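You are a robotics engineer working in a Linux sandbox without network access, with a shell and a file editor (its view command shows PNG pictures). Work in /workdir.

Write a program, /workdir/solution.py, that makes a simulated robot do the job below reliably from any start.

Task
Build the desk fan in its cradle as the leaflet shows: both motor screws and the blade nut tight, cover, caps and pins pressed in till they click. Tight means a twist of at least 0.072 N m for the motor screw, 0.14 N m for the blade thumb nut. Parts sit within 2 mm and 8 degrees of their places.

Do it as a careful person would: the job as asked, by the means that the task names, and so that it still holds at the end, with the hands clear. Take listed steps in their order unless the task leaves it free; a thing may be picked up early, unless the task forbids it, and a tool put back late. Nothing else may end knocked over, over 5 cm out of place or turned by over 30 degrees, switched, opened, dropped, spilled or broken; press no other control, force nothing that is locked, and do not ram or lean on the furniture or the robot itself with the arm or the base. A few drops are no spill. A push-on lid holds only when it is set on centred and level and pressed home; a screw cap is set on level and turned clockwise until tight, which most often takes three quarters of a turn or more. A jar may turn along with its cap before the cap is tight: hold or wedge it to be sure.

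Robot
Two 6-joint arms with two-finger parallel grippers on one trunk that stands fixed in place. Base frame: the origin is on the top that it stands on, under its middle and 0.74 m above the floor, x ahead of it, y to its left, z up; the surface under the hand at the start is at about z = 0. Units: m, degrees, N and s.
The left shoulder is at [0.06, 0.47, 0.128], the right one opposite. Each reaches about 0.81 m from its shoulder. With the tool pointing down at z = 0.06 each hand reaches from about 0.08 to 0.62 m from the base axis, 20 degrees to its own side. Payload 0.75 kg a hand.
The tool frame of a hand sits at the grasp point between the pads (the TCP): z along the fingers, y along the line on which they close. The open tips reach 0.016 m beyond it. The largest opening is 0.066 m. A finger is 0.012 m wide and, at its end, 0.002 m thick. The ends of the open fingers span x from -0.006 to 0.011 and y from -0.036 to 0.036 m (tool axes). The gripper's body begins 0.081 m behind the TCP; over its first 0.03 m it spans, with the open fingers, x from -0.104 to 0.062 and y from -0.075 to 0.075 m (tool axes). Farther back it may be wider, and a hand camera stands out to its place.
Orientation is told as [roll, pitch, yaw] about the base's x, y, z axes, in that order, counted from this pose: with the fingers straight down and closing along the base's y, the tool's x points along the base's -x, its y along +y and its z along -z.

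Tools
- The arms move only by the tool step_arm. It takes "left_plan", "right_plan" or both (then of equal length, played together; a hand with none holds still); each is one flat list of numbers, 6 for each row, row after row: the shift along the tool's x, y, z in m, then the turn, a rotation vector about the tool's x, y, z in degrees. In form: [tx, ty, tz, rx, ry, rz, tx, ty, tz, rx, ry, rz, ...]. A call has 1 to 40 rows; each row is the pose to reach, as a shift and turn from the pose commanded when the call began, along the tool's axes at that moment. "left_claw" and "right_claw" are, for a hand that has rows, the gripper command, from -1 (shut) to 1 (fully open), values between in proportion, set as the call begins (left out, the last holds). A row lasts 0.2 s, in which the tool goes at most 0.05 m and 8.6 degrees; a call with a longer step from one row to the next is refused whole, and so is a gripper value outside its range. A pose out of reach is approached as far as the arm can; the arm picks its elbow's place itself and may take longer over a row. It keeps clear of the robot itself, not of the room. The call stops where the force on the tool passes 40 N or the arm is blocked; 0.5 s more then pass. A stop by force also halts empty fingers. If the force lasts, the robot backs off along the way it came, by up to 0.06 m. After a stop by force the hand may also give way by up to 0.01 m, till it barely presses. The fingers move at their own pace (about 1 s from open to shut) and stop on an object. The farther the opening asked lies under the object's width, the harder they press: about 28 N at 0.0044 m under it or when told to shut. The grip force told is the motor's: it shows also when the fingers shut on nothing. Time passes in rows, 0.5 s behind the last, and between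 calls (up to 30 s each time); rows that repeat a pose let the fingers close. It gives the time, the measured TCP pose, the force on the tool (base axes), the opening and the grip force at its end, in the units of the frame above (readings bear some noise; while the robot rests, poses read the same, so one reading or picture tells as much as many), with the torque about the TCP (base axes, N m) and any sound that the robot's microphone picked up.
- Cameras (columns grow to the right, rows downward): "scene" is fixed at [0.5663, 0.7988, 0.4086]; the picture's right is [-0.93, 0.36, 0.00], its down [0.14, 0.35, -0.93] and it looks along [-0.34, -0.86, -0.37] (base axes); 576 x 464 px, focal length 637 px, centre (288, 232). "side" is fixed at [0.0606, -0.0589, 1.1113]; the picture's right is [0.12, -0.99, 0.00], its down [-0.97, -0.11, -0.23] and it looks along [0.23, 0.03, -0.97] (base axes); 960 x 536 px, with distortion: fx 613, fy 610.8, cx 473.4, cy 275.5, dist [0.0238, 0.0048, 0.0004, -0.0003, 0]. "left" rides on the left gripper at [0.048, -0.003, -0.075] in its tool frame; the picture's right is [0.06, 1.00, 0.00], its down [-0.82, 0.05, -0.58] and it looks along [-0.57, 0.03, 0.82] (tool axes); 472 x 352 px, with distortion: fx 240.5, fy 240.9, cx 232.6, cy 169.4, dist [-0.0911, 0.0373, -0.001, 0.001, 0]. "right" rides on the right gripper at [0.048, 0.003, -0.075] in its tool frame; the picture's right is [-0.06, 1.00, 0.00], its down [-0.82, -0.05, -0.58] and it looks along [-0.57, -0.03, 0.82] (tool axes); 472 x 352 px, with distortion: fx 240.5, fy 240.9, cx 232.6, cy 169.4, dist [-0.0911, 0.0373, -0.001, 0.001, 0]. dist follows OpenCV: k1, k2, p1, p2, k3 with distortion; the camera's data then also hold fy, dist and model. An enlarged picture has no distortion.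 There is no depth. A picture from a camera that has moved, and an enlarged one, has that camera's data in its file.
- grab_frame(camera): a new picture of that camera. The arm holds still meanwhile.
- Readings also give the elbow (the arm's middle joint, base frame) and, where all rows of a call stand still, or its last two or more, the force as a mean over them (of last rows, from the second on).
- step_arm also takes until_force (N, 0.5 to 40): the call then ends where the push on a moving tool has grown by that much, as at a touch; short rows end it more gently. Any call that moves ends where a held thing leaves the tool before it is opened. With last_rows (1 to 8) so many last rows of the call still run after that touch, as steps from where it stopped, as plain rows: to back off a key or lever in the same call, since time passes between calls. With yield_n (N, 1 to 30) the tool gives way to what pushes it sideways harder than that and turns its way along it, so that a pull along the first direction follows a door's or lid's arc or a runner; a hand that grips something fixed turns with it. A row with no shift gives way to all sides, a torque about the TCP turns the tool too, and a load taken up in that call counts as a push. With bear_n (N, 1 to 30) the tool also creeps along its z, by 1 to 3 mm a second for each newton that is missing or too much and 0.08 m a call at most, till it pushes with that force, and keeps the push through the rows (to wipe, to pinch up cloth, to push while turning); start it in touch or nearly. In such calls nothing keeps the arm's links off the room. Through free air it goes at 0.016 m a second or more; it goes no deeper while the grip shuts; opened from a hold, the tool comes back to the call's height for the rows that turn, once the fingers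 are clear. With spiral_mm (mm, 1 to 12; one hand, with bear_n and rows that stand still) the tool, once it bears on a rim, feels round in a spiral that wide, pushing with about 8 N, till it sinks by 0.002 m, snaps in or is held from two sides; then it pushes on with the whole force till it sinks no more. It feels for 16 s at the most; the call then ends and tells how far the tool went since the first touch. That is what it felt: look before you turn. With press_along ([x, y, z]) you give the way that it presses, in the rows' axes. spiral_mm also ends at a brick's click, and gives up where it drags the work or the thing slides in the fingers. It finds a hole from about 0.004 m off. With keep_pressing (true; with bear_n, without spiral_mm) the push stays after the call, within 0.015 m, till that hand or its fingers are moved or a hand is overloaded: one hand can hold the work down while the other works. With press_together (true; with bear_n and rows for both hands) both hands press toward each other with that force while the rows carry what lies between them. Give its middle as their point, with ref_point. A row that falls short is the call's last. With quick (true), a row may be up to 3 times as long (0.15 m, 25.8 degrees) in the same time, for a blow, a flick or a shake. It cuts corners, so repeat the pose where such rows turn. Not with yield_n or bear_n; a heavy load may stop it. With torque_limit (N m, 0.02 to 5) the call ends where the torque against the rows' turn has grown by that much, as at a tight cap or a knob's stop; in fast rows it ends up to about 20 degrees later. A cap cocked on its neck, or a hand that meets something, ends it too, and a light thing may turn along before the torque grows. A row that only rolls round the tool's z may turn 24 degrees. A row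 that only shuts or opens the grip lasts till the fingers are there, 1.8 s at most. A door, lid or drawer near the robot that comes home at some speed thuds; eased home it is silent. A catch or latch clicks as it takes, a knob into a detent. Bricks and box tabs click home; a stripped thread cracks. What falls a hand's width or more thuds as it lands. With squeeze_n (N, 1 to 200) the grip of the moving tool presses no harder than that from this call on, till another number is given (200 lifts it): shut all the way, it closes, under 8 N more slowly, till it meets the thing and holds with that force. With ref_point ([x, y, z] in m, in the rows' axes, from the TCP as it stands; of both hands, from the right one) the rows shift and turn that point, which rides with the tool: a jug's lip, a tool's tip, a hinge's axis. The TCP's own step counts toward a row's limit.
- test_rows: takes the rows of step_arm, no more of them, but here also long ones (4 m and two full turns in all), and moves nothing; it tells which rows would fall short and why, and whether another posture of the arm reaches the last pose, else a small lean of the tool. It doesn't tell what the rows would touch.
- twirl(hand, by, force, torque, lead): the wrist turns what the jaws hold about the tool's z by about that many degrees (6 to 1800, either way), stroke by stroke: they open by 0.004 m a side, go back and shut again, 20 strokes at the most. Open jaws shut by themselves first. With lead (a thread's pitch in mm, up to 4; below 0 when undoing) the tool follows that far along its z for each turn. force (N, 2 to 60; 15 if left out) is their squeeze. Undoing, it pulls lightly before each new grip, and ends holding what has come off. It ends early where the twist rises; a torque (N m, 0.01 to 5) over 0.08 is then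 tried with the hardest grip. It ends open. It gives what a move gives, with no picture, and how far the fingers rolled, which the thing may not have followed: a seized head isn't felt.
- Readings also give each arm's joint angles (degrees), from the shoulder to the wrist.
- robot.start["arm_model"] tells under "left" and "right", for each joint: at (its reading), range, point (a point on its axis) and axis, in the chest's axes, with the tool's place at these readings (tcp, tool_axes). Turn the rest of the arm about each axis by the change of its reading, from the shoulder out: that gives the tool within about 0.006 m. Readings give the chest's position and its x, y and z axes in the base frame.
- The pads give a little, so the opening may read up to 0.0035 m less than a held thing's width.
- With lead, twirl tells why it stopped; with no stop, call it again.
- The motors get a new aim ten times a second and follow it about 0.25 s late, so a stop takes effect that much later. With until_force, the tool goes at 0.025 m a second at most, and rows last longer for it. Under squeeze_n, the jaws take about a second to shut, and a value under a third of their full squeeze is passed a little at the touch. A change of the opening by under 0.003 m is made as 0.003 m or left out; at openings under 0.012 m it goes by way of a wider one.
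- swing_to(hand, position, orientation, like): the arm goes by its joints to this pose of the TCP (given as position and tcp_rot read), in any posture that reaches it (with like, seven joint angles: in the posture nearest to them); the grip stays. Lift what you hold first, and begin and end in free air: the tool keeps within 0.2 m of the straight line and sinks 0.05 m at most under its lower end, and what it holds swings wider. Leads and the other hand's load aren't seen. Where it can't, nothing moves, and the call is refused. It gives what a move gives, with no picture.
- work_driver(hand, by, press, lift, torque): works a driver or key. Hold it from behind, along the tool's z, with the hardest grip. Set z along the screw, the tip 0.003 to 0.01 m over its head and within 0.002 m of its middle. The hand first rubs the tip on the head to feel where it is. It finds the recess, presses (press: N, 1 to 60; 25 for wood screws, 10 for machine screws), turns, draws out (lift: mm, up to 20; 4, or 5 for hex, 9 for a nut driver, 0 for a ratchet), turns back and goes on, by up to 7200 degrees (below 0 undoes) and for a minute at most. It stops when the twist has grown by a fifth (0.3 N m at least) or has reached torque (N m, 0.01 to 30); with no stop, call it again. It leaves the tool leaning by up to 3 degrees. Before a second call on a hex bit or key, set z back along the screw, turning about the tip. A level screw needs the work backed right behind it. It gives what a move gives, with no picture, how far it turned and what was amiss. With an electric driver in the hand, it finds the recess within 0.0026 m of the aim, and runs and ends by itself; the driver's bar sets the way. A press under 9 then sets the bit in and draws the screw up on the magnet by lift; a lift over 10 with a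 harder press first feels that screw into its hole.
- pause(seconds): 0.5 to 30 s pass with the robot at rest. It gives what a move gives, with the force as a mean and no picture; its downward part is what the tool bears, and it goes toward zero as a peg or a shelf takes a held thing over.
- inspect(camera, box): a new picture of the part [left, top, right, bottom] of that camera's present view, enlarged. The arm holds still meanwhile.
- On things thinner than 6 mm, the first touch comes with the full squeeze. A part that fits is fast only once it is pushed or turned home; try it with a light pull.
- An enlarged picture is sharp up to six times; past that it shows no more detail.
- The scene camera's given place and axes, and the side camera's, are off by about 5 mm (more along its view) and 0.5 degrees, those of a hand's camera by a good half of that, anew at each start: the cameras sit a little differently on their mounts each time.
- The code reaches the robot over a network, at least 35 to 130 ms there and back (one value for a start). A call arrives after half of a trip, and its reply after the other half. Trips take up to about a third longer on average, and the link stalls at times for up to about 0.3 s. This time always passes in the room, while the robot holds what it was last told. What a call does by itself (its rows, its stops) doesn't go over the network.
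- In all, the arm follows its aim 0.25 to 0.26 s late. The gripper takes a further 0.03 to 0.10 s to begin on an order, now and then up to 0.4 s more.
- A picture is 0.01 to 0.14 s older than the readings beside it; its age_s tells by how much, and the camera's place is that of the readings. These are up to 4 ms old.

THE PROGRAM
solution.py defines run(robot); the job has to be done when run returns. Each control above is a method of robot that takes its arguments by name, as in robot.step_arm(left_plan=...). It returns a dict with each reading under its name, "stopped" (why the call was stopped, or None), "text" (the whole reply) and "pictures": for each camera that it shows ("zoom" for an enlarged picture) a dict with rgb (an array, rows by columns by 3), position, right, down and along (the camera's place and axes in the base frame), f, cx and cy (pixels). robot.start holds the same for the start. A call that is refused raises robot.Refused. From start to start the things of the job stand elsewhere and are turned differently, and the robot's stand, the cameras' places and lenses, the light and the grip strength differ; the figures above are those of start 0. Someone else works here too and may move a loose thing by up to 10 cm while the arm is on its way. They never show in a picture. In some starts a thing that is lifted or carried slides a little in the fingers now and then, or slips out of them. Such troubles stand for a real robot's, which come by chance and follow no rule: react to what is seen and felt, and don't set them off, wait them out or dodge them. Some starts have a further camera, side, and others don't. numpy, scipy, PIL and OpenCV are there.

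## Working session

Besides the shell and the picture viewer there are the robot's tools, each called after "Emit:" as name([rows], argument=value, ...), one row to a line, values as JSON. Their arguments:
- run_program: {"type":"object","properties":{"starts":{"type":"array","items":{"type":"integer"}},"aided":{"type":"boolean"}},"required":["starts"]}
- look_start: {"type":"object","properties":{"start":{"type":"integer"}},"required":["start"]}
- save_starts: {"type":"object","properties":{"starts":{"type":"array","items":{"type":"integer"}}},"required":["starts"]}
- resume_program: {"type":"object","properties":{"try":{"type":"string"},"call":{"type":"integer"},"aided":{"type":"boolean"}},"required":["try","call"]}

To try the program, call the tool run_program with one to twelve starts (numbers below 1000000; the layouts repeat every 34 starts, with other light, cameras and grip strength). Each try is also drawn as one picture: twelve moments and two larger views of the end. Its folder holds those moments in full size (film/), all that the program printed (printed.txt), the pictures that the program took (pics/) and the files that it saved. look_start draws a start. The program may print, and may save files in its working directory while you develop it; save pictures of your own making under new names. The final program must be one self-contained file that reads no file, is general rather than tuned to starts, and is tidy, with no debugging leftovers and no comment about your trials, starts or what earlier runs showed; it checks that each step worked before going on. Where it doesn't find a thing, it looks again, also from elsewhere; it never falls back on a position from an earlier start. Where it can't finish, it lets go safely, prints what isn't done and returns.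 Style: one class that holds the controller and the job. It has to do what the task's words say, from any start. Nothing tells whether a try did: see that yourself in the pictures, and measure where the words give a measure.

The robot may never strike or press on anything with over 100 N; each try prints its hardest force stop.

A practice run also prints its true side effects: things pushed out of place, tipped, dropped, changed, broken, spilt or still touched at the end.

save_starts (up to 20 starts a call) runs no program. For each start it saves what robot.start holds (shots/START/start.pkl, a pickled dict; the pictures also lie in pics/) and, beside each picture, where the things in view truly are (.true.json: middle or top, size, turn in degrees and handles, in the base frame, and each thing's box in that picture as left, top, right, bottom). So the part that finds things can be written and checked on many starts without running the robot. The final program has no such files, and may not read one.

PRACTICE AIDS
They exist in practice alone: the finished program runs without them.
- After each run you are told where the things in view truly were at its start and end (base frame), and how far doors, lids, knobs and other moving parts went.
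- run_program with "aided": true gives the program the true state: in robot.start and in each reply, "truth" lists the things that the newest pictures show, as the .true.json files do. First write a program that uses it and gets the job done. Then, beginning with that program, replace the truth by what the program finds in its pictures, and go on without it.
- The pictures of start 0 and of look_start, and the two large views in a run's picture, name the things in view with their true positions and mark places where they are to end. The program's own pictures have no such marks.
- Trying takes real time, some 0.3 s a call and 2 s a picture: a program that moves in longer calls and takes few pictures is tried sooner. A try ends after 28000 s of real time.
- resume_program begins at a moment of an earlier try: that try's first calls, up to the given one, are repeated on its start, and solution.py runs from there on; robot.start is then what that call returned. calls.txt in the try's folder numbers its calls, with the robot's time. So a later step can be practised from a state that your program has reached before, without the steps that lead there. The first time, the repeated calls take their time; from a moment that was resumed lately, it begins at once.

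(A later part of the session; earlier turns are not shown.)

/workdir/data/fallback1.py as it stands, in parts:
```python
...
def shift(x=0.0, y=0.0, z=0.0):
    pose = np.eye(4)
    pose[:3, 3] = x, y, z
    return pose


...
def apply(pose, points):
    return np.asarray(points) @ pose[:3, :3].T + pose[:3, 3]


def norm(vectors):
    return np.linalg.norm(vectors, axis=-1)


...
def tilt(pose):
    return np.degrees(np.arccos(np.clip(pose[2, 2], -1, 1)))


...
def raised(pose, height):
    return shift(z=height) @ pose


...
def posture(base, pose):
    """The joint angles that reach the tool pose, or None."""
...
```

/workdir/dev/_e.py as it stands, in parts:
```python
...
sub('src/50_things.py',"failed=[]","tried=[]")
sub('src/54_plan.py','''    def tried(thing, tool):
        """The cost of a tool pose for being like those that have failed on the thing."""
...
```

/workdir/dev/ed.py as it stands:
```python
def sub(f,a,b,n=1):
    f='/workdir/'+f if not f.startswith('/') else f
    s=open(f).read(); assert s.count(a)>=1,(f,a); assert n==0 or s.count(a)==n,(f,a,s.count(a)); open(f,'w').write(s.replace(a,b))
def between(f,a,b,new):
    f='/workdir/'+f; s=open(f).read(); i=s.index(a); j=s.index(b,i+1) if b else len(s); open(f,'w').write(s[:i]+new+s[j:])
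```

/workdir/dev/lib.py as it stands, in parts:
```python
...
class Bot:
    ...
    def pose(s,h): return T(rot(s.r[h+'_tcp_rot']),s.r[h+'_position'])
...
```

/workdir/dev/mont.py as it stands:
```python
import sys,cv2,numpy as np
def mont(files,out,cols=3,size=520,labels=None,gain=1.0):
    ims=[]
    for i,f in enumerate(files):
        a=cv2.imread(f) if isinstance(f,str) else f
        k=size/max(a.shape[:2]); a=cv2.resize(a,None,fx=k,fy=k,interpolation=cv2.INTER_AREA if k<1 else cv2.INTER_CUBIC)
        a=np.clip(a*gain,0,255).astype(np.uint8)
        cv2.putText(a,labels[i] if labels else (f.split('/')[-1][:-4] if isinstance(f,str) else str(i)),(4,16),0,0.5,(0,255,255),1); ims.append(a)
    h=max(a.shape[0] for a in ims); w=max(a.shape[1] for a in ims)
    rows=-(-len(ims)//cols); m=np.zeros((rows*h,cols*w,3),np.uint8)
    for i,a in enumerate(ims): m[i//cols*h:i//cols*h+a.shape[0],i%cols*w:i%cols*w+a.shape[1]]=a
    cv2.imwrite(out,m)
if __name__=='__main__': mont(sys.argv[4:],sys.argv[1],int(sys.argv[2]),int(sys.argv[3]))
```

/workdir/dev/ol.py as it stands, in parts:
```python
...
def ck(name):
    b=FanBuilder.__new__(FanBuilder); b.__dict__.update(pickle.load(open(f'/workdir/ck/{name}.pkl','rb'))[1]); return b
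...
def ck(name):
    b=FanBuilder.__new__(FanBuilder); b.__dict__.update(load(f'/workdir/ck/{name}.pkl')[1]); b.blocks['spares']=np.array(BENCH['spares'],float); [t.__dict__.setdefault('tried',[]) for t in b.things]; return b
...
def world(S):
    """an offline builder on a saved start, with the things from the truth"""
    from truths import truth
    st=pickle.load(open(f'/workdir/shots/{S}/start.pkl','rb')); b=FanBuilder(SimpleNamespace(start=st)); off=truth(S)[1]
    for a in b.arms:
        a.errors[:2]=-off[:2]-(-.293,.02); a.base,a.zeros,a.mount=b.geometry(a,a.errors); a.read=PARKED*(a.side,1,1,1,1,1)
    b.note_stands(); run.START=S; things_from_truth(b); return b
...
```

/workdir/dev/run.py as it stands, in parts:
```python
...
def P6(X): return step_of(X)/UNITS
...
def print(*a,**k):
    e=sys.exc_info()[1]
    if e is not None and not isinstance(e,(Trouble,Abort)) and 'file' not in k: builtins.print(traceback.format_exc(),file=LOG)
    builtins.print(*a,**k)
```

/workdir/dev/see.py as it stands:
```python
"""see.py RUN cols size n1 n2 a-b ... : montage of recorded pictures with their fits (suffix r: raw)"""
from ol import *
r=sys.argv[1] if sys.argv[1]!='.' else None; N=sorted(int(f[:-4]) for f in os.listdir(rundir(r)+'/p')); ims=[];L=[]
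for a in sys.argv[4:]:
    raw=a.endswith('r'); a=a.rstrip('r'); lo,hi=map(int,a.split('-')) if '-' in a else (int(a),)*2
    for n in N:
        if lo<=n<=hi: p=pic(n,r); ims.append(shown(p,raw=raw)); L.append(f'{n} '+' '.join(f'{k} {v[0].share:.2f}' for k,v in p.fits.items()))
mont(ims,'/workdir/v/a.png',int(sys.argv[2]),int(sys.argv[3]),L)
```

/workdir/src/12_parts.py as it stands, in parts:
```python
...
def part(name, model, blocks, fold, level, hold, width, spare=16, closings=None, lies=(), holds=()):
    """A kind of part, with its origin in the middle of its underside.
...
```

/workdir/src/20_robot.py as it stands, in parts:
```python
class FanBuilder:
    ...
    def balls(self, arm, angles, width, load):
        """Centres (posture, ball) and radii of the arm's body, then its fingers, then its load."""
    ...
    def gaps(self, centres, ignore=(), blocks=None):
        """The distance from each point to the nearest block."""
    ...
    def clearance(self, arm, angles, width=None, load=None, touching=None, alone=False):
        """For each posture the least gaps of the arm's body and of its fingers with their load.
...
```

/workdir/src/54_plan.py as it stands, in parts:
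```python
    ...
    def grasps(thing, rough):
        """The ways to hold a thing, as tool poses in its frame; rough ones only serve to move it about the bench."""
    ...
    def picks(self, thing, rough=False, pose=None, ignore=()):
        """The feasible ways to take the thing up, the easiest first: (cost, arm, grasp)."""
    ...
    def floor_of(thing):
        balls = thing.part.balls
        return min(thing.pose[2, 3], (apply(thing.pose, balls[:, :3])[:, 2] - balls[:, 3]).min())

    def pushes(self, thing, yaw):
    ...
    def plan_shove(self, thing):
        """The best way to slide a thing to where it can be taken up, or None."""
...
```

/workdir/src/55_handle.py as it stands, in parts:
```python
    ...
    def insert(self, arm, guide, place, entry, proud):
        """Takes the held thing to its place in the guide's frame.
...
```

```bash
cd /workdir; cat dev/ol.py | head -80; sed -n 356,364p runs/079_start56/joints.txt | cut -c1-300; ls runs/079_start56/p | tail -20; cd dev; python3 see.py 079_start56 2 500 843-846 2>&1 | tail -3
```

```text
"""offline helpers for the world-frame code"""
import sys; sys.path.insert(0,'/workdir/dev')
import run
from run import *
from mont import mont
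from scipy.spatial import cKDTree
import inspect as _i
B=FanBuilder.__new__(FanBuilder)
def ck(name):
    b=FanBuilder.__new__(FanBuilder); b.__dict__.update(pickle.load(open(f'/workdir/ck/{name}.pkl','rb'))[1]); return b
def defaults(fn): return {k:v.default for k,v in _i.signature(fn).parameters.items()}
def overlay(p,items,scale=1,gain=1.0,crop=None,screens=(),rad=14):
    im=cv2.resize(np.clip(p.image*gain,0,255).astype(np.uint8)[:,:,::-1],None,fx=scale,fy=scale,interpolation=cv2.INTER_CUBIC).copy(); al=[]
    for m,X in items:
        P,D,W=B.edges(m,X,p,screens)
        if not len(P): continue
        u,n,s=B.outline(p,X,P,D); o,c=B.match(p,u,n,W,np.maximum(0.7e-3*s,1.5)); al.append(u)
        for a,oo,cc,ss in zip(u,o,c,s):
            ok=cc>2.5 and abs(oo)<3*np.hypot(.25,.08e-3*ss)
            cv2.circle(im,tuple(np.round(((a+.5)*scale-.5)*16).astype(int)),rad,(255,0,255) if ok else (0,0,255) if cc>2.5 else (0,255,255),-1,cv2.LINE_AA,4)
    if crop is not None and al:
        u=np.vstack(al)*scale; lo=np.maximum(u.min(0)-crop,0).astype(int); hi=(u.max(0)+crop).astype(int); im=im[lo[1]:hi[1],lo[0]:hi[0]]
    return im.copy()
def rgb(p,gain=1): return np.clip(p.image*gain,0,255).astype(np.uint8)[:,:,::-1].copy()
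def refine(fn,par,free,views,reach=(1.5,1.0,0.7,0.5,0.5),slack=(30,30,30,8,8,8),sig=2.0):
    """views: list of [pictures, pose]; fits the parameters named in free together with the poses"""
    par=dict(par); p0=np.array([par[k] for k in free],float)
    for rc in reach:
        m=fn(**par); ms=[fn(**dict(par,**{k:par[k]+1e-3})) for k in free]
        H=np.eye(len(free))/sig**2; g=(p0-[par[k] for k in free])/sig**2
        for v in views:
            r=B.fit(m,v[0],v[1],slack,rc); v[1]=r.pose; v[2:]=[r]
            A=[];b=[];w=[]
            for p in v[0]:
                P,D,W=B.edges(m,v[1],p)
                if not len(P): continue
                u,n,s=B.outline(p,v[1],P,D); o,c=B.match(p,u,n,W,np.maximum(rc*1e-3*s,1.5))
                cols=[]
                for m2 in ms:
                    P2,_,_=B.edges(m2,v[1],p); d,i=cKDTree(P2).query(P)
                    u2=B.project(p,apply(v[1],P2[i]))[0]; cols.append(np.where(d<2e-5,((u2-u)*n).sum(1)/s*1e6,0))
                for k in range(6):
                    e=np.zeros(6); e[k]=1e-6; u2=B.project(p,apply(v[1]@motion(e),P))[0]; cols.append(((u2-u)*n).sum(1)/s*1e6)
                A.append(np.array(cols).T); b.append(o/s*1e3); nz=np.hypot(.25/s*1e3,.08)
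                w.append(np.clip((c-1)/4,0,1)*np.clip(1-(o/s*1e3/np.maximum(rc,4*nz))**2,0,1)**2/(3*nz)**2)
            if not A: continue
            A=np.vstack(A);b=np.concatenate(b);w=np.concatenate(w); N=A.T@(A*w[:,None]); r=A.T@(w*b); k=len(free)
            N[k:,k:]+=np.diag(1/(np.array(slack)*np.r_[1,1,1,[17.45]*3])**2)
            S=N[:k,k:]@np.linalg.inv(N[k:,k:]); H+=N[:k,:k]-S@N[k:,:k]; g=g+r[:k]-S@r[k:]
        d=np.linalg.solve(H,g)
        for k,x in zip(free,d): par[k]+=float(x)
    sd=np.sqrt(np.diag(np.linalg.inv(H)))
    print(', '.join(f'{k}={par[k]:.2f}({s:.2f})' for k,s in zip(free,sd)),'| share',[round(float(v[2].share),2) for v in views])
    return par
def unpack(p): p.image=p.image.astype(np.float32); return p
def closeups(name,starts=(0,5)):
    return [(t,unpack(p)) for S in starts for t,p in pickle.load(open(f'/workdir/data/close{S}.pkl','rb')) if name in t['name']]
def survey(S): return [unpack(p) for p in pickle.load(open(f'/workdir/data/sv{S}.pkl','rb'))]
def rect(p,X,z,xr,yr,s=0.15,grid=10,gain=1.0):
    xs=np.arange(xr[0],xr[1],s); ys=np.arange(yr[1],yr[0],-s)
    G=np.stack(np.meshgrid(xs,ys),-1); P=np.concatenate([G,np.full(G.shape[:2]+(1,),z)],-1)/1000
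    u=B.project(p,apply(X,P))[0].astype(np.float32)
    im=np.clip(cv2.remap(p.image,u,None,cv2.INTER_CUBIC)[:,:,::-1]*gain,0,255).astype(np.uint8).copy(); o=im.copy()
    if grid:
        for x in np.arange(np.ceil(xr[0]/grid)*grid,xr[1],grid):
            i=int(round((x-xr[0])/s)); cv2.line(o,(i,0),(i,len(ys)),(0,0,255),1); [cv2.putText(m,'%g'%x,(i+2,len(ys)-4),0,0.4,(0,255,255)) for m in(im,o)]
        for y in np.arange(np.ceil(yr[0]/grid)*grid,yr[1],grid):
            i=int(round((yr[1]-y)/s)); cv2.line(o,(0,i),(len(xs),i),(0,0,255),1); [cv2.putText(m,'%g'%y,(2,i-2),0,0.4,(0,255,255)) for m in(im,o)]
    return cv2.addWeighted(im,0.75,o,0.25,0)
def ray(p,u):
    C=inverse(p.view); return C[:3,3],unit(C[:3,:3]@np.r_[(np.array(u)-p.centre)/p.f,1])
def tri(*obs):
    A=np.zeros((3,3)); b=np.zeros(3)
    for p,u in obs:
        o,d=ray(p,u); M=np.eye(3)-np.outer(d,d); A+=M; b+=M@o
    return np.linalg.solve(A,b)
def bp(p,u,z):
    o,d=ray(p,u); return o+d*(z-o[2])/d[2]
def ck(name):
    b=FanBuilder.__new__(FanBuilder); b.__dict__.update(load(f'/workdir/ck/{name}.pkl')[1]); b.blocks['spares']=np.array(BENCH['spares'],float); [t.__dict__.setdefault('tried',[]) for t in b.things]; return b
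822 right go_and_see 8 0 55.008 17.419 88.832 0.361 73.862 54.598 33.396 35.148 50.662 39.081 106.733 48.359 33.491 35.299 50.388 38.776 106.637 48.513 33.284 34.785 50.025 39.253 106.779 48.364
828 right go_and_see 9 0 33.319 35.399 50.269 39.047 106.694 48.525 63.453 18.059 66.402 0.816 86.691 89.479 63.28 17.925 66.733 1.052 86.633 89.663 63.486 16.416 66.24 0.909 86.616 89.619
835 right shove 32 0 63.367 17.849 66.779 0.958 86.579 89.543 -14.218 8.537 132.866 -3.403 81.421 -162.683 -13.935 7.91 132.645 -3.306 81.362 -162.347 -14.309 6.929 132.68 -3.502 81.295 -162.738
836 right settle 3 0 -13.935 7.91 132.645 -3.306 81.362 -162.347 -14.486 9.472 136.576 -3.644 76.775 -162.554 -14.681 9.035 136.521 -3.641 76.751 -162.582 -14.733 9.218 136.578 -3.771 76.633 -162.842
837 right settle 1 0 -14.681 9.035 136.521 -3.641 76.751 -162.582 -14.486 9.472 136.576 -3.644 76.775 -162.554 -14.673 9.45 136.606 -3.712 76.673 -162.647 -14.399 9.467 136.607 -3.769 76.637 -162.862
840 right recover 1 1 -14.747 9.109 137.083 -4.152 76.404 -162.057 -14.747 9.109 137.083 -4.152 76.404 -162.057 -14.681 9.182 137.067 -4.018 76.444 -161.991 -14.679 8.538 136.814 -4.053 76.461 -162.141
845 right go_and_see 26 0 -14.311 2.465 129.359 -3.404 91.106 -163.118 -2.226 -6.819 139.672 -13.112 81.582 15.181 -2.234 -7.11 139.673 -12.906 81.662 14.906 -2.074 -7.96 139.615 -13.173 81.542 15.124
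848 right go_and_see 14 0 -1.987 -7.154 139.714 -13.12 81.63 15.233 29.627 21.427 75.35 44.604 87.998 75.702 29.693 21.654 75.824 44.367 88.223 75.747 29.837 21.442 74.962 44.854 88.061 75.813
853 right go_and_see 10 0 29.693 21.654 75.824 44.367 88.223 75.747 64.521 19.586 61.399 0.228 91.783 85.731 64.572 20.247 61.142 0.271 91.947 85.96 64.684 18.584 60.39 0.156 91.943 85.869
0903.pkl
0904.pkl
0917.pkl
0919.pkl
0920.pkl
0921.pkl
0922.pkl
0924.pkl
0925.pkl
0926.pkl
0927.pkl
0941.pkl
0943.pkl
0944.pkl
0945.pkl
0946.pkl
0948.pkl
0949.pkl
0950.pkl
0951.pkl
  File "/workdir/dev/mont.py", line 9, in mont
    h=max(a.shape[0] for a in ims); w=max(a.shape[1] for a in ims)
ValueError: max() iterable argument is empty
```

View /workdir/runs/079_start56/film.png

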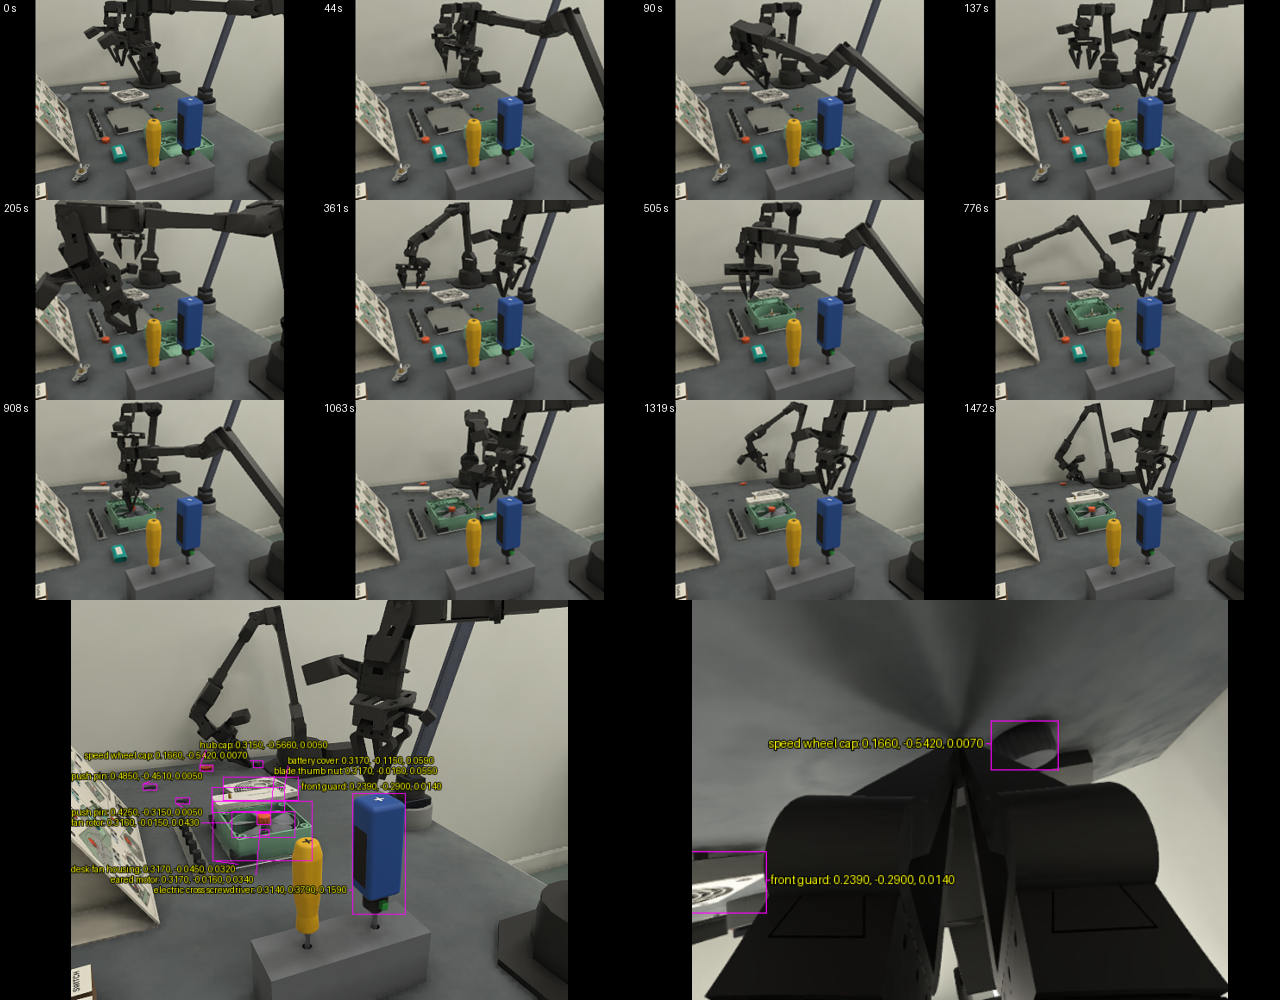

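```bash
cd /workdir; sed -n 80,140p dev/ol.py; cat dev/run.py | sed -n 1,200p
```

```text
    b=FanBuilder.__new__(FanBuilder); b.__dict__.update(load(f'/workdir/ck/{name}.pkl')[1]); b.blocks['spares']=np.array(BENCH['spares'],float); [t.__dict__.setdefault('tried',[]) for t in b.things]; return b
def rundir(r=None): return f'/workdir/runs/{r}' if r and os.path.isdir(f'/workdir/runs/{r}') else sorted(glob.glob(f'/workdir/runs/{r or ""}*'))[-1]
def pic(n,r=None):
    p=load(f'{rundir(r)}/p/{int(n):04d}.pkl'); p.image=cv2.imdecode(p.image,1).astype(np.float32); return p
def shown(p,gain=1.2,raw=False):
    im=rgb(p,gain)
    if not raw:
        for n,(r,sc,g) in p.fits.items():
            o=overlay(p,[(MODELS[n],r.pose)],gain=gain,screens=sc,rad=28); m=(o!=rgb(p,gain)).any(2); im[m]=o[m]
    return im
def world(S):
    """an offline builder on a saved start, with the things from the truth"""
    from truths import truth
    st=pickle.load(open(f'/workdir/shots/{S}/start.pkl','rb')); b=FanBuilder(SimpleNamespace(start=st)); off=truth(S)[1]
    for a in b.arms:
        a.errors[:2]=-off[:2]-(-.293,.02); a.base,a.zeros,a.mount=b.geometry(a,a.errors); a.read=PARKED*(a.side,1,1,1,1,1)
    b.note_stands(); run.START=S; things_from_truth(b); return b
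KEYS=dict(housing=HOUSING,eared=MOTOR,rotor=ROTOR,nut=NUT,pack=BATTERY,board=BOARD,cover=COVER,wheel=WHEEL,guard=GUARD,pin=PIN,hub=HUB)
def true_at(S,P):
    from truths import truth
    k=next(k for k,p in KEYS.items() if p is P); return [t for t in truth(S)[0] if k in t['name']]
DATA=(0,5,7,10,12,18,21,1,6,9)
def mosaic(P,z,xr=(-330,420),yr=(-600,600),cell=2.0):
    xs=np.arange(xr[1],xr[0],-cell); ys=np.arange(yr[1],yr[0],-cell)
    G=np.stack(np.meshgrid(xs,ys,indexing='ij'),-1); Q=np.concatenate([G,np.full(G.shape[:2]+(1,),z)],-1)*MM
    out=np.zeros(G.shape[:2]+(3,),np.uint8); best=np.zeros(G.shape[:2])
    for p in P:
        u,d=B.project(p,Q); h,w=p.image.shape[:2]; C=inverse(p.view)[:3,3]
        ok=(u[...,0]>1)&(u[...,1]>1)&(u[...,0]<w-2)&(u[...,1]<h-2)&(d>.02)
        ok[ok]=~B.behind_fingers(p,Q[ok]); v=ok*unit(C-Q)[...,2]
        im=cv2.remap(cv2.GaussianBlur(p.image,(0,0),max(.3,cell*MM*p.f/C[2]*.35)),u.astype(np.float32),None,cv2.INTER_LINEAR); m=v>best; out[m]=np.clip(im[m][:,::-1],0,255); best[m]=v[m]
    return out,lambda x,y:(int(round((yr[1]-y)/cell)),int(round((xr[1]-x)/cell)))
def draw_blocks(im,px,blocks,col=(0,0,255)):
    for x,y,yaw,a,b_,r,top in blocks:
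        Q=apply(lying(x,y,yaw),np.c_[oblong(-a,a,-b_,b_,r),np.zeros(76)]); cv2.polylines(im,[np.array([px(*q[:2]) for q in Q],np.int32)],True,col,1)
def surveyed(S):
    b=world(S); b.things=b.things[:1]; b.blocks={k:v for k,v in b.blocks.items() if not k[-1].isdigit() or 'driver' in k}; P=survey(S)
    Q=[p for p in P if inverse(p.view)[0,3]>0.02 and abs(inverse(p.view)[1,3])<.33]; b.note_leaflet(Q); return b,P
def staged(S):
    """offline builder with the leaflet and the pins as they were seen"""
    b=world(S); P=survey(S); b.note_leaflet([p for p in P if inverse(p.view)[0,3]>0.02 and abs(inverse(p.view)[1,3])<.33])
    f=f'/workdir/data/pinposes{S}.pkl'
    if not os.path.exists(f):
        if os.path.exists(f'/workdir/data/pins{S}.pkl'): X=[(t['w'],B.pin_seen([unpack(p) for p in ps[:2]],t['w'],9)) for t,ps in pickle.load(open(f'/workdir/data/pins{S}.pkl','rb'))]
        else: X=[(t['w'],B.pin_fits(b.views_of(t['w'],P)[0],t['w'],4,[(t['w'][2]/MM,t['tilt'])])[0].pose) for t in true_at(S,PIN)]
        pickle.dump([x if x is None else shift(*w-apply(x,(0,0,.016)))@x for w,x in X],open(f,'wb'))
    for t,X in zip([t for t in b.things if t.part is PIN],pickle.load(open(f,'rb'))):
        if X is not None: b.note_thing(t,X)
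    return b
def why(b,t,grasps=None,n=2):
    rows=[]
    for a in b.arms:
        for k,g in enumerate(grasps or b.grasps(t)):
            T=t.pose@g; Q=[posture(a.base,X) for X in (T,T@shift(z=-.05),raised(T,.025))]
            if any(q is None for q in Q): continue
            w=t.part.width+t.part.spare; body,fing=(x.min()/MM for x in b.clearance(a,Q,w,None,[t.name],True))
            rows.append((min(body-8,fing+.5),body,fing,a,Q,w,k,180-tilt(T)))
    out=[]
    for m,body,fing,a,Q,w,k,tl in sorted(rows,key=lambda r:-r[0])[:n]:
        c,r=b.balls(a,Q,w,None); nb=len(BODY); names=[x for x in b.blocks if x!=t.name]
        G=np.array([(b.gaps(c,blocks=b.blocks[x])-r).min(0) for x in names])
"""development runner: builds the program from src/, logs, checkpoints"""
import sys,os,glob,pickle,traceback,time
sys.path.insert(0,'/workdir/dev')
SRC=''.join(open(f).read() for f in sorted(glob.glob('/workdir/src/*.py')))
open('fan_built.py','w').write(SRC) if os.getcwd().startswith('/workdir/runs') else None
import linecache; linecache.cache['fan']=(len(SRC),None,SRC.splitlines(True),'fan')
exec(compile(SRC,'fan','exec'),globals())
np.set_printoptions(precision=2,suppress=True,linewidth=160)
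RUN=os.path.basename(os.getcwd()); START=int(RUN.split('start')[-1].split('_')[0]) if 'start' in RUN else None
LOG=open('log.txt','w',buffering=1) if START is not None else sys.stdout
T0=time.time()
class Spy:
    def __init__(s,robot): s.r=robot; s.n=0; s.start=robot.start; s.Refused=robot.Refused; s.clock=robot.start.get('clock',0); s.truth=robot.start.get('truth')
    def __getattr__(s,k):
        f=getattr(s.r,k)
        def g(**a):
            out=f(**a); s.n+=1; s.clock=out.get('clock',s.clock)
            if out.get('truth') is not None: s.truth=out['truth']
            if out.get('stopped'): log('STOPPED',k,out['stopped'])
            for l in out.get('text','').split('\n'):
                if 'sound' in l or 'heard' in l or 'short' in l: log('TEXT',l)
            return out
        return g
SPY=None
def log(*a): print(f'[{SPY.n if SPY else 0} {SPY.clock if SPY else 0:.0f}s {time.time()-T0:.0f}r]',*a,file=LOG)
def checkpoint(b,name):
    b.note(b.robot.pause(seconds=.5))
    d={k:v for k,v in b.__dict__.items() if k!='robot'}
    pickle.dump((SPY.n,d),open(f'/workdir/ck/{START}_{name}.pkl','wb')); log('CHECKPOINT',name,SPY.n); print('ck',name,RUN,SPY.n)
def begin(robot,name=None):
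    global SPY
    SPY=Spy(robot)
    if name is None: return FanBuilder(SPY)
    b=FanBuilder.__new__(FanBuilder); SPY.n,d=pickle.load(open(f'/workdir/ck/{START}_{name}.pkl','rb')); b.__dict__.update(d); b.robot=SPY; b.note(robot.start); return b
def guarded(fn):
    def run(robot):
        try: fn(robot)
        except Exception:
            t=traceback.format_exc(); log(t); print('\n'.join(l for l in t.split('\n') if not set(l)<=set(' ^~'))[-700:])
    return run
# ---- parts survive pickling by name; pictures and fits are recorded
PARTS={v.name:v for v in list(globals().values()) if isinstance(v,SimpleNamespace) and hasattr(v,'closings')}
MODELS={**{n:p.model for n,p in PARTS.items()},'cradle':CRADLE,'whirl':WHIRL}
class Pk(pickle.Pickler):
    def persistent_id(s,o):
        if isinstance(o,SimpleNamespace):
            if hasattr(o,'closings'): return ('p',o.name)
            if hasattr(o,'relief'): return ('m',next(n for n,m in MODELS.items() if m is o))
class Un(pickle.Unpickler):
    def persistent_load(s,k): return PARTS.get(k[1]) if k[0]=='p' else MODELS.get(k[1])
def dump(o,f):
    with open(f,'wb') as h: Pk(h).dump(o)
def load(f): return Un(open(f,'rb')).load()
def checkpoint(b,name):
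    b.note(b.robot.pause(seconds=.5))
    dump((SPY.n,{k:v for k,v in b.__dict__.items() if k!='robot'}),f'/workdir/ck/{START}_{name}.pkl'); log('CHECKPOINT',name,SPY.n); print('ck',name,RUN,SPY.n)
def begin(robot,name=None):
    global SPY
    SPY=Spy(robot); record()
    if name is None: return FanBuilder(SPY)
    b=FanBuilder.__new__(FanBuilder); SPY.n,d=load(f'/workdir/ck/{START}_{name}.pkl'); b.heard=[]; b.__dict__.update(d); b.scenes={}; [a.__dict__.setdefault('adrift',False) for a in b.arms]; [t.__dict__.update({'tried':[],'stuck':False,'since':0,'fallen':False,**t.__dict__}) for t in b.things]; b.robot=SPY; b.note(robot.start); b.note_stands(); b.blocks['spares']=np.array(BENCH['spares'],float); [b.note_thing(t,t.pose) for t in b.things[:2] if t.pose is not None]; return b
def P6(X): return step_of(X)/UNITS
def mname(m): return next((n for n,x in MODELS.items() if x is m),'?')
RECENT=[]
def flush(keep=0):
    while len(RECENT)>keep:
        p=RECENT.pop(0); q=SimpleNamespace(**p.__dict__); q.image=cv2.imencode('.jpg',np.clip(p.image+.5,0,255).astype(np.uint8),[1,97,cv2.IMWRITE_JPEG_SAMPLING_FACTOR,cv2.IMWRITE_JPEG_SAMPLING_FACTOR_444])[1]; q.slopes=None
        dump(q,f'p/{p.n:04d}.pkl')
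def record():
    os.makedirs('p',exist_ok=True); snap,fit=FanBuilder.snap,FanBuilder.fit
    def snap2(s,*a,**k):
        p=snap(s,*a,**k); p.n=SPY.n; p.fits={}; RECENT.append(p); flush(12); return p
    def fit2(s,model,pictures,guess,slack,reach,screens=(),prior=None,**k):
        r=fit(s,model,pictures,guess,slack,reach,screens,prior,**k); n=mname(model)
        for p in pictures:
            if hasattr(p,'fits') and (n not in p.fits or r.merit>p.fits[n][0].merit): p.fits[n]=(r,list(screens),guess if prior is None else prior)
        return r
    FanBuilder.snap,FanBuilder.fit=snap2,fit2
def trace(name,show):
    f=getattr(FanBuilder,name)
    def g(s,*a,**k):
        r=f(s,*a,**k); log(name,*show(s,r,*a,**k)); return r
    setattr(FanBuilder,name,g)
def lastfit(part):
    r=RECENT[-1].fits.get(part.name); return (f'share {r[0].share:.2f} ex {r[0].exact:.2f} n {r[0].count:.0f} moved',P6(inverse(r[2])@r[0].pose)) if r else ('nofit',)
def guarded(fn):
    def run(robot):
        try: fn(robot)
        except Exception:
            t=traceback.format_exc(); log(t); print('\n'.join(l for l in t.split('\n') if not set(l)<=set(' ^~'))[-700:])
        flush()
    return run
def things_from_truth(b):
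    from truths import truth
    K=dict(housing=HOUSING,eared=MOTOR,screw=SCREW,rotor=ROTOR,nut=NUT,pack=BATTERY,board=BOARD,cover=COVER,wheel=WHEEL,guard=GUARD,pin=PIN,hub=HUB); b.things=b.things[:1]
    for t in truth(START)[0]:
        P=next((p for k,p in K.items() if k in t['name'] and 'driver' not in t['name']),None)
        if P is PIN: b.add_thing(P,lying(*t['w'][:2],t['yaw'],t['w'][2])@turn(y=80)@shift(z=-.016))
        elif P: b.add_thing(P,lying(*t['w'][:2],t['yaw']+180*(P is ROTOR),.021*(P is SCREW)))
TK={'housing':('housing',23.5),'motor':('eared',23),'tipped motor':('eared',23),'motor screw':('motor screw',8.5),'rotor':('rotor',5),'blade nut':('nut',7),'battery':('pack',9),'speed board':('board',14),'battery cover':('cover',9.5),'speed wheel cap':('wheel',6.5),'front guard':('guard',14),'push pin':('pin',16),'hub cap':('hub',5.5)}
def err(part,pose):
    if not SPY.truth or part.name not in TK: return ()
    k,z=TK[part.name]; m=apply(pose,(0,0,z*MM))/MM; c=[np.array(t[1]) for t in T(k)]
    return ('ERR',np.round(m-min(c,key=lambda c:norm(c-m)),1)) if c else ()
def traces():
    trace('locate',lambda s,r,arm,t,*a,**k:(t.name,r,*lastfit(t.part),*err(t.part,t.pose)))
    trace('check_load',lambda s,r,arm,*a,**k:(arm.load.part.name,'w',arm.width,*lastfit(arm.load.part),*err(arm.load.part,s.tool(arm)@arm.load.pose)))
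    trace('settle',lambda s,r,*a,**k:(f'{r:.2f}',))
    LIKE=[]; lk=FanBuilder.likeness
    def lk2(s,*a):
        r=lk(s,*a); LIKE.append(r[0]); return r
    FanBuilder.likeness=lk2
    def like():
        m=max(LIKE,default=0); LIKE.clear(); return f'like {m:.2f}'
    trace('examine',lambda s,r,p,m,*a,**k:(np.round(np.array(m)/MM),np.round(a[0]),a[1:],like(),'->',None) if r is None else (np.round(np.array(m)/MM),np.round(a[0]),a[1:],like(),'->',r.part.name,s.middle(r)/MM,f'tilt {tilt(r.pose):.0f} yaw {heading(r.pose):.0f}',*err(r.part,r.pose)))
    trace('changes',lambda s,r,t:(t.name,np.round(np.array(r)/MM).tolist()))
    enter('shove',lambda s,t,w:(t.name,))
    trace('plan_shove',lambda s,w,t:(None,) if w is None else (round(w.cost,1),w.arm.name,w.opening,apply(w.start,FINGER_ENDS)/MM,apply(w.end,FINGER_ENDS)/MM,f'lean {180-tilt(w.start):.0f}'))
    enter('stand_up',lambda s,t:(t.name,))
    trace('lower',lambda s,r,arm,seat,*a:(f'{r:.1f}','off',P6(inverse(seat)@s.tool(arm)@arm.load.pose),'xy',((s.tool(arm)@arm.load.pose)[:2,3]-seat[:2,3])/MM))
    J=open('joints.txt','w',buffering=1); drive=FanBuilder.drive
    def drive2(s,arm,path,push=0.0,rest=0,learn=True,**k):
        a=s.angles(arm); drive(s,arm,path,push,rest,learn,**k)
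        print(SPY.n,arm.name,sys._getframe(2).f_code.co_name,len(path),int(np.any(push)),*np.round(np.degrees(np.r_[a,path[-1],s.angles(arm),s.told_angles(arm,arm.aim)+arm.zeros]),3),file=J)
    FanBuilder.drive=drive2
    trace('thumb',lambda s,r,t,*a,**k:(t.name,r))
    trace('detect',lambda s,r,p,*a,**k:(p.name,None if r is None else P6(r)))
    trace('roll',lambda s,r,arm,a,*x,**k:(f'{a:.0f} trail {r:.2f} j6 {np.degrees(arm.read[5]):.1f}',s.reply[arm.name+'_wrist_torque'],arm.width))
    trace('anchor',lambda s,r,arm:(arm.name,arm.adrift,np.degrees(arm.read-s.told_angles(arm,arm.aim)),s.reply[arm.name+'_wrist_torque']))
    trace('tighten',lambda s,r,*a,**k:(r,))
    enter('pick',lambda s,arm,t,g:(t.name,arm.name,'rough' if g.rough else '',f'lean {180-tilt(t.pose@g.pose):.0f} at',P6(t.pose)[:3]))
    enter('insert',lambda s,arm,g,p,*a:(arm.load.part.name,P6(g.pose@p)))
    enter('set_aside',lambda s,t,*a,**k:(t.name,))
    enter('find',lambda s,t,*a,**k:(t.name,))
    enter('recover',lambda s:())
    press=FanBuilder.press
    def press2(s,*a,**k):
        hs=[]
        try:
            for h in press(s,*a,**k): hs.append(round(float(h),1)); yield h
        finally: log('press',hs)
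    FanBuilder.press=press2
    init=Trouble.__init__
    def init2(s,*a): log('TROUBLE',*a); init(s,*a)
    Trouble.__init__=init2
def enter(name,show):
    f=getattr(FanBuilder,name)
    def g(s,*a,**k):
        log('>>',name,*show(s,*a,**k)); return f(s,*a,**k)
    setattr(FanBuilder,name,g)
KEYS='cal survey clear housing motor screws tight rotor nut battery board cover wheel guard pins hub'.split()
class Abort(Exception): pass
def job(robot,after=None,until='hub',limit=2,prep=None):
    b=begin(robot,after); traces(); cks=[]; count=[0]; rec=FanBuilder.recover
    def rec2(s):
        count[0]+=1
        if count[0]>limit: raise Abort()
        return rec(s)
    FanBuilder.recover=rec2
    if prep: prep(b)
    try:
        for key,(name,step) in list(zip(KEYS,b.steps().items()))[KEYS.index(after)+1 if after else 0:KEYS.index(until)+1]:
            log('=====',name); step()
            b.note(b.robot.pause(seconds=.5)); dump((SPY.n,{k:v for k,v in b.__dict__.items() if k not in('robot','scenes')}),f'/workdir/ck/{START}_{key}.pkl')
            log('CHECKPOINT',key,SPY.n); cks.append(f'{key}:{SPY.n}')
            open('/workdir/ck/index.txt','a').write(f'{START} {key} {RUN} {SPY.n}\n')
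        if until=='hub':
            for arm in b.arms: b.park(arm)
    except Abort: print('ABORT')
    finally: print(RUN,'last ck',cks[-1:] )
    return b
def tr(k): return [(t['centre'],t['yaw'],t['tilt']) for t in SPY.truth or () if k in t['name']]
def claw_trace():
    f=FanBuilder.set_claw
    def g(s,arm,width,**k):
        a=s.tool(arm); f(s,arm,width,**k); log('claw',arm.name,f'{width/MM:.1f} -> {arm.width/MM:.1f} F',s.reply[arm.name+'_finger_force'],'ends',apply(a,FINGER_ENDS)/MM,'then',P6(inverse(a)@s.tool(arm))[:3])
    FanBuilder.set_claw=g
def T(k):
    """truth in the cradle frame (mm), as last seen"""
    from truths import truth
    off=truth(START)[1]
    return [(t['name'],np.round((np.array(t['centre'])-off)/MM,1).tolist(),t['yaw'],t['tilt']) for t in SPY.truth or () if k in t['name']]
def peek(b,arm,thing,*keys):
    b.picture(arm,[thing.pose[:3,3]],45); log('PEEK',thing.name,P6(thing.pose),*[T(k) for k in keys])

def drop_test(names,spread=25,seed=0,height=(0,25),centre=None):
    """lets go of each named part once over its place, as if it had slipped"""
    rng=np.random.default_rng(seed+(START or 0)); left=list(names); ins=FanBuilder.insert
    def ins2(s,arm,guide,place,entry,proud):
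        load=arm.load
        if load.part.name in left and guide is not BENCH_TOP or load.part is HOUSING and 'housing' in left:
            left.remove(load.part.name)
            for _ in range(50):
                off=rng.normal(0,spread,2)*MM; X=shift(*off,(entry+22+rng.uniform(*height))*MM)@guide.pose@place@turn(z=rng.normal(0,15))@inverse(load.pose)
                q=posture(arm.base,X)
                if q is not None and s.room(arm,q).min()>.008: break
            s.travel(arm,X,rest=1); s.set_claw(arm,min(arm.width+.012,.066)); s.robot.pause(seconds=1.5); s.picture(arm)
            log('DROPPED',load.part.name,apply(s.tool(arm)@load.pose,load.part.model.middle)/MM,'truth',T(TK[load.part.name][0])); s.set_claw(arm,0)
            raise Trouble('test drop of '+load.part.name)
        return ins(s,arm,guide,place,entry,proud)
```

```bash
cd /workdir/dev; python3 - <<'E'
from ed import *
sub('src/54_plan.py','''        balls = thing.part.balls
        return min(thing.pose[2, 3], (apply(thing.pose, balls[:, :3])[:, 2] - balls[:, 3]).min())
''','''        return max(min(thing.pose[2, 3], apply(thing.pose, thing.part.model.points)[:, 2].min()), 0)
''')
E
grep -n "floor_of" ../src/*.py; sed -n 140,160p ol.py
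cd ..; dev/py <<'E'
b=ck('56_cover'); t=b.the(WHEEL); print(P6(t.pose), b.right.base[:3,3]/MM, (t.pose[:3,3]-b.right.base[:3,3])/MM)
print([ (round(p[0],1),p[1].name) for p in b.picks(t,True)[:5]])
import time; t0=time.time(); w=b.plan_shove(t); print(time.time()-t0, w and (w.cost,w.arm.name,w.opening,apply(w.start,FINGER_ENDS)/MM,apply(w.end,FINGER_ENDS)/MM,180-tilt(w.start)))
a=b.right
rows=[]
for g in b.grasps(t,True):
    T=t.pose@g.pose; Q=[posture(a.base,X) for X in (T,T@shift(z=-.05),raised(T,.025))]
    if any(q is None for q in Q): continue
    c,r=b.balls(a,Q,g.opening,None); nb=len(BODY)
    body,fing=(x.min()/MM for x in b.clearance(a,Q,g.opening,None,[t.name],True))
    told = b.balls(a, np.array(Q) - a.zeros, g.opening, None)[0][:, 11:] - (*a.base[:2, 3], 0)
    barred = (b.gaps(told, blocks=KEEP_OUT) - r[11:]); 
    G=(b.gaps(c,[t.name])-r)
    rows.append((min(body-8,fing+1),body,fing,barred.min()/MM,11+barred.min(0).argmin(),G[:,:nb].min()/MM,G[:,:nb].min(0).argmin(),180-tilt(T),np.degrees(Q[0]).round()))
for r in sorted(rows,key=lambda r:-r[0])[:12]: print(*[np.round(x,1) for x in r])
print(len(BODY))
E
```

```text
../src/54_plan.py:126:    def floor_of(thing):
../src/54_plan.py:131:        own, floor = self.blocks[thing.name], self.floor_of(thing)
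../src/54_plan.py:161:            under = self.middle(thing) * (1, 1, 0) + (0, 0, max(self.floor_of(thing) - 9 * MM, 0)) + along * runs[:, None]
        G=np.array([(b.gaps(c,blocks=b.blocks[x])-r).min(0) for x in names])
        out.append(f'{a.name[0]}{k} lean {tl:.0f} body {body:.0f} {names[G[:,1:nb].min(1).argmin()]} fing {fing:.1f} {names[G[:,nb:].min(1).argmin()]}')
    return f'{len(rows)} reach; '+' | '.join(out)
def panoramas(r,lo,hi):
    """the panoramas among the recorded pictures"""
    N=sorted(int(f[:-4]) for f in os.listdir(rundir(r)+'/p')); N=[n for n in N if lo<=n<=hi]; out=[]; i=0
    while i+3<len(N):
        if N[i+3]-N[i]==3:
            tiles=[pic(n,r) for n in N[i:i+4]]; b=FanBuilder.__new__(FanBuilder); b.snap=lambda *a:tiles.pop(0)
            out.append(b.panorama(SimpleNamespace(size=np.ones(2)))); out[-1].fits={}; i+=4
        else: i+=1
    return out
def survey_of(r):
    """builder after the survey (without pins) and the survey's pictures"""
    import re
    S=int(r.split('start')[1]); L=open(rundir(r)+'/log.txt').read()
    lo=int(re.search(r'\[(\d+) .*===== finding the parts',L)[1]); hi=int(re.search(r'\[(\d+) .*detect housing',L)[1])
    b=ck(f'{S}_survey'); b.seen=[t.pose for t in b.all_of(PIN)]
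    for t in b.all_of(PIN): b.note_thing(t,None)
    return b,panoramas(r,lo+1,hi)
SVY=(0,1,2,3,4,6,7,10,12,18,21,23)
[-150.07 -497.53   -0.12    0.04    0.04    0.  ] [-247.99 -427.83  129.35] [  97.92  -69.7  -129.47]
[]
7.828897714614868 (np.float64(32.01288001338952), 'right', 0, array([-164.57, -522.65,    8.  ]), array([-113.57, -434.31,    8.  ]), np.float64(50.0))
-0.2 7.9 -1.2 7.9 36 10.8 28 40.0 [-16.   5. 142. -11.  73.  -9.]
-0.7 8.1 -1.7 8.1 39 19.4 19 30.0 [-18.  -4. 147. -10.  67. -12.]
-0.7 7.5 -1.7 7.5 25 19.4 19 30.0 [-18.  -3. 147. -10.  65. -12.]
-1.7 6.3 -1.2 7.8 36 6.3 28 40.0 [-16.   6. 142. -11.  72.  -9.]
-3.9 4.7 -4.9 4.7 39 24.2 0 40.0 [ -8.   3. 144. -15.  71. -13.]
-3.9 4.7 -4.9 4.7 39 24.1 0 40.0 [ -8.   4. 145. -15.  70. -13.]
-4.5 3.5 2.2 3.5 25 5.3 13 20.0 [-27. -12. 151.  -5.  61. -10.]
-5.3 2.7 -3.2 2.7 57 18.0 25 20.0 [-22. -13. 152.  -8.  61. -17.]
-5.7 2.3 -6.1 2.3 54 22.5 0 30.0 [-11.  -5. 149. -14.  64. -17.]
-5.7 2.3 -5.8 2.3 54 22.2 0 30.0 [-11.  -6. 149. -14.  65. -17.]
-7.9 0.1 -3.4 0.1 25 17.9 25 20.0 [-22. -12. 152.  -8.  59. -16.]
-8.4 -0.4 -0.2 -0.4 25 0.3 25 10.0 [-30. -22. 156.  -3.  56. -13.]
34
```

```bash
cd /workdir; cat > solution.py <<'E'
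import sys; sys.path.insert(0,'/workdir/dev'); from run import *; import run as R
@guarded
def run(robot):
    job(robot,after='cover',limit=6)
E
grep "^56 " ck/index.txt | tail -3
dev/py <<'E'
import time
for S in range(24):
    b=world(S); out=[]
    for t in b.things[1:]:
        if t.part in (SCREW,PIN): continue
        d=min(norm(t.pose[:2,3]-a.base[:2,3]) for a in b.arms)/MM
        c=min((p[0] for p in b.picks(t,True)),default=np.inf)
        if c>12 or d<190: out.append(f'{t.part.name} d{d:.0f} c{c:.0f} at {t.pose[:2,3]/MM}')
        b.blocks.pop(t.name) if t.part in (HOUSING,MOTOR) else None
    print(S,'; '.join(out))
E
```

```text
56 battery 079_start56 734
56 board 079_start56 773
56 cover 079_start56 821Traceback (most recent call last):
  File "/workdir/dev/_t.py", line 4, in <module>
    b=world(S); out=[]
  File "/workdir/dev/ol.py", line 96, in world
    b.note_stands(); run.START=S; things_from_truth(b); return b
                                  ~~~~~~~~~~~~~~~~~^^^
  File "/workdir/dev/run.py", line 96, in things_from_truth
    for t in truth(START)[0]:
             ~~~~~^^^^^^^
  File "/workdir/dev/truths.py", line 4, in truth
    for f in glob.glob(f'/workdir/shots/{S%34}/pics/*.true.json'):
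                                         ~^~~
TypeError: unsupported operand type(s) for %: 'NoneType' and 'int'
```

Emit:
resume_program(try="079_start56", call=821, aided=true)

```text
start 56: the program ran to its end; ended at 1964 s after 489 calls; force stops 0; side effects: none; picture: runs/080_start56/film.png
truly, at the start (base frame, m): desk fan housing middle [0.25, 0.211, 0.024], turned -179.0 degrees; eared motor middle [0.535, 0.244, 0.023], turned -129.0 degrees; fan rotor middle [0.562, -0.42, 0.005], turned 97.0 degrees; battery pack middle [0.424, 0.183, 0.009], turned 85.0 degrees; speed board middle [0.173, -0.096, 0.014], turned 134.0 degrees; front guard middle [0.239, -0.29, 0.014], turned 10.0 degrees; motor screw middle [0.45, 0.055, 0.03], turned 0.0 degrees; motor screw middle [0.45, 0.015, 0.03], turned 0.0 degrees; push pin middle [0.425, -0.315, 0.005], turned -127.0 degrees; push pin middle [0.23, -0.041, 0.005], turned -170.0 degrees; push pin middle [0.566, -0.321, 0.005], turned 130.0 degrees; push pin middle [0.485, -0.451, 0.005], turned -98.0 degrees; blade thumb nut middle [0.442, 0.087, 0.007], turned -65.0 degrees; battery cover middle [0.375, -0.459, 0.01], turned 158.0 degrees; speed wheel cap middle [0.166, -0.542, 0.007], turned 6.0 degrees; hub cap middle [0.315, -0.566, 0.005], turned 84.0 degrees
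truly, at the end (base frame, m): desk fan housing middle [0.318, -0.045, 0.032], turned 0.0 degrees; eared motor middle [0.318, -0.016, 0.034], turned 178.0 degrees; fan rotor middle [0.317, -0.014, 0.043], turned -60.0 degrees; battery pack middle [0.288, -0.116, 0.055], turned 0.0 degrees; speed board middle [0.356, -0.116, 0.064], turned 0.0 degrees; front guard middle [0.318, -0.015, 0.063], turned 90.0 degrees; motor screw middle [0.344, -0.016, 0.028], turned 94.0 degrees; push pin middle [0.376, 0.042, 0.06], turned -158.0 degrees; push pin middle [0.26, 0.042, 0.06], turned -61.0 degrees; push pin middle [0.376, -0.074, 0.06], turned -144.0 degrees; push pin middle [0.26, -0.074, 0.06], turned 177.0 degrees; blade thumb nut middle [0.318, -0.016, 0.055], turned -74.0 degrees; battery cover middle [0.318, -0.115, 0.059], turned 0.0 degrees; speed wheel cap middle [0.356, -0.116, 0.075], turned -58.0 degrees; hub cap middle [0.318, -0.015, 0.077], turned -45.0 degrees; electric cross screwdriver middle [0.314, 0.379, 0.159], turned 0.0 degrees
080_start56 last ck ['hub:1309']
```

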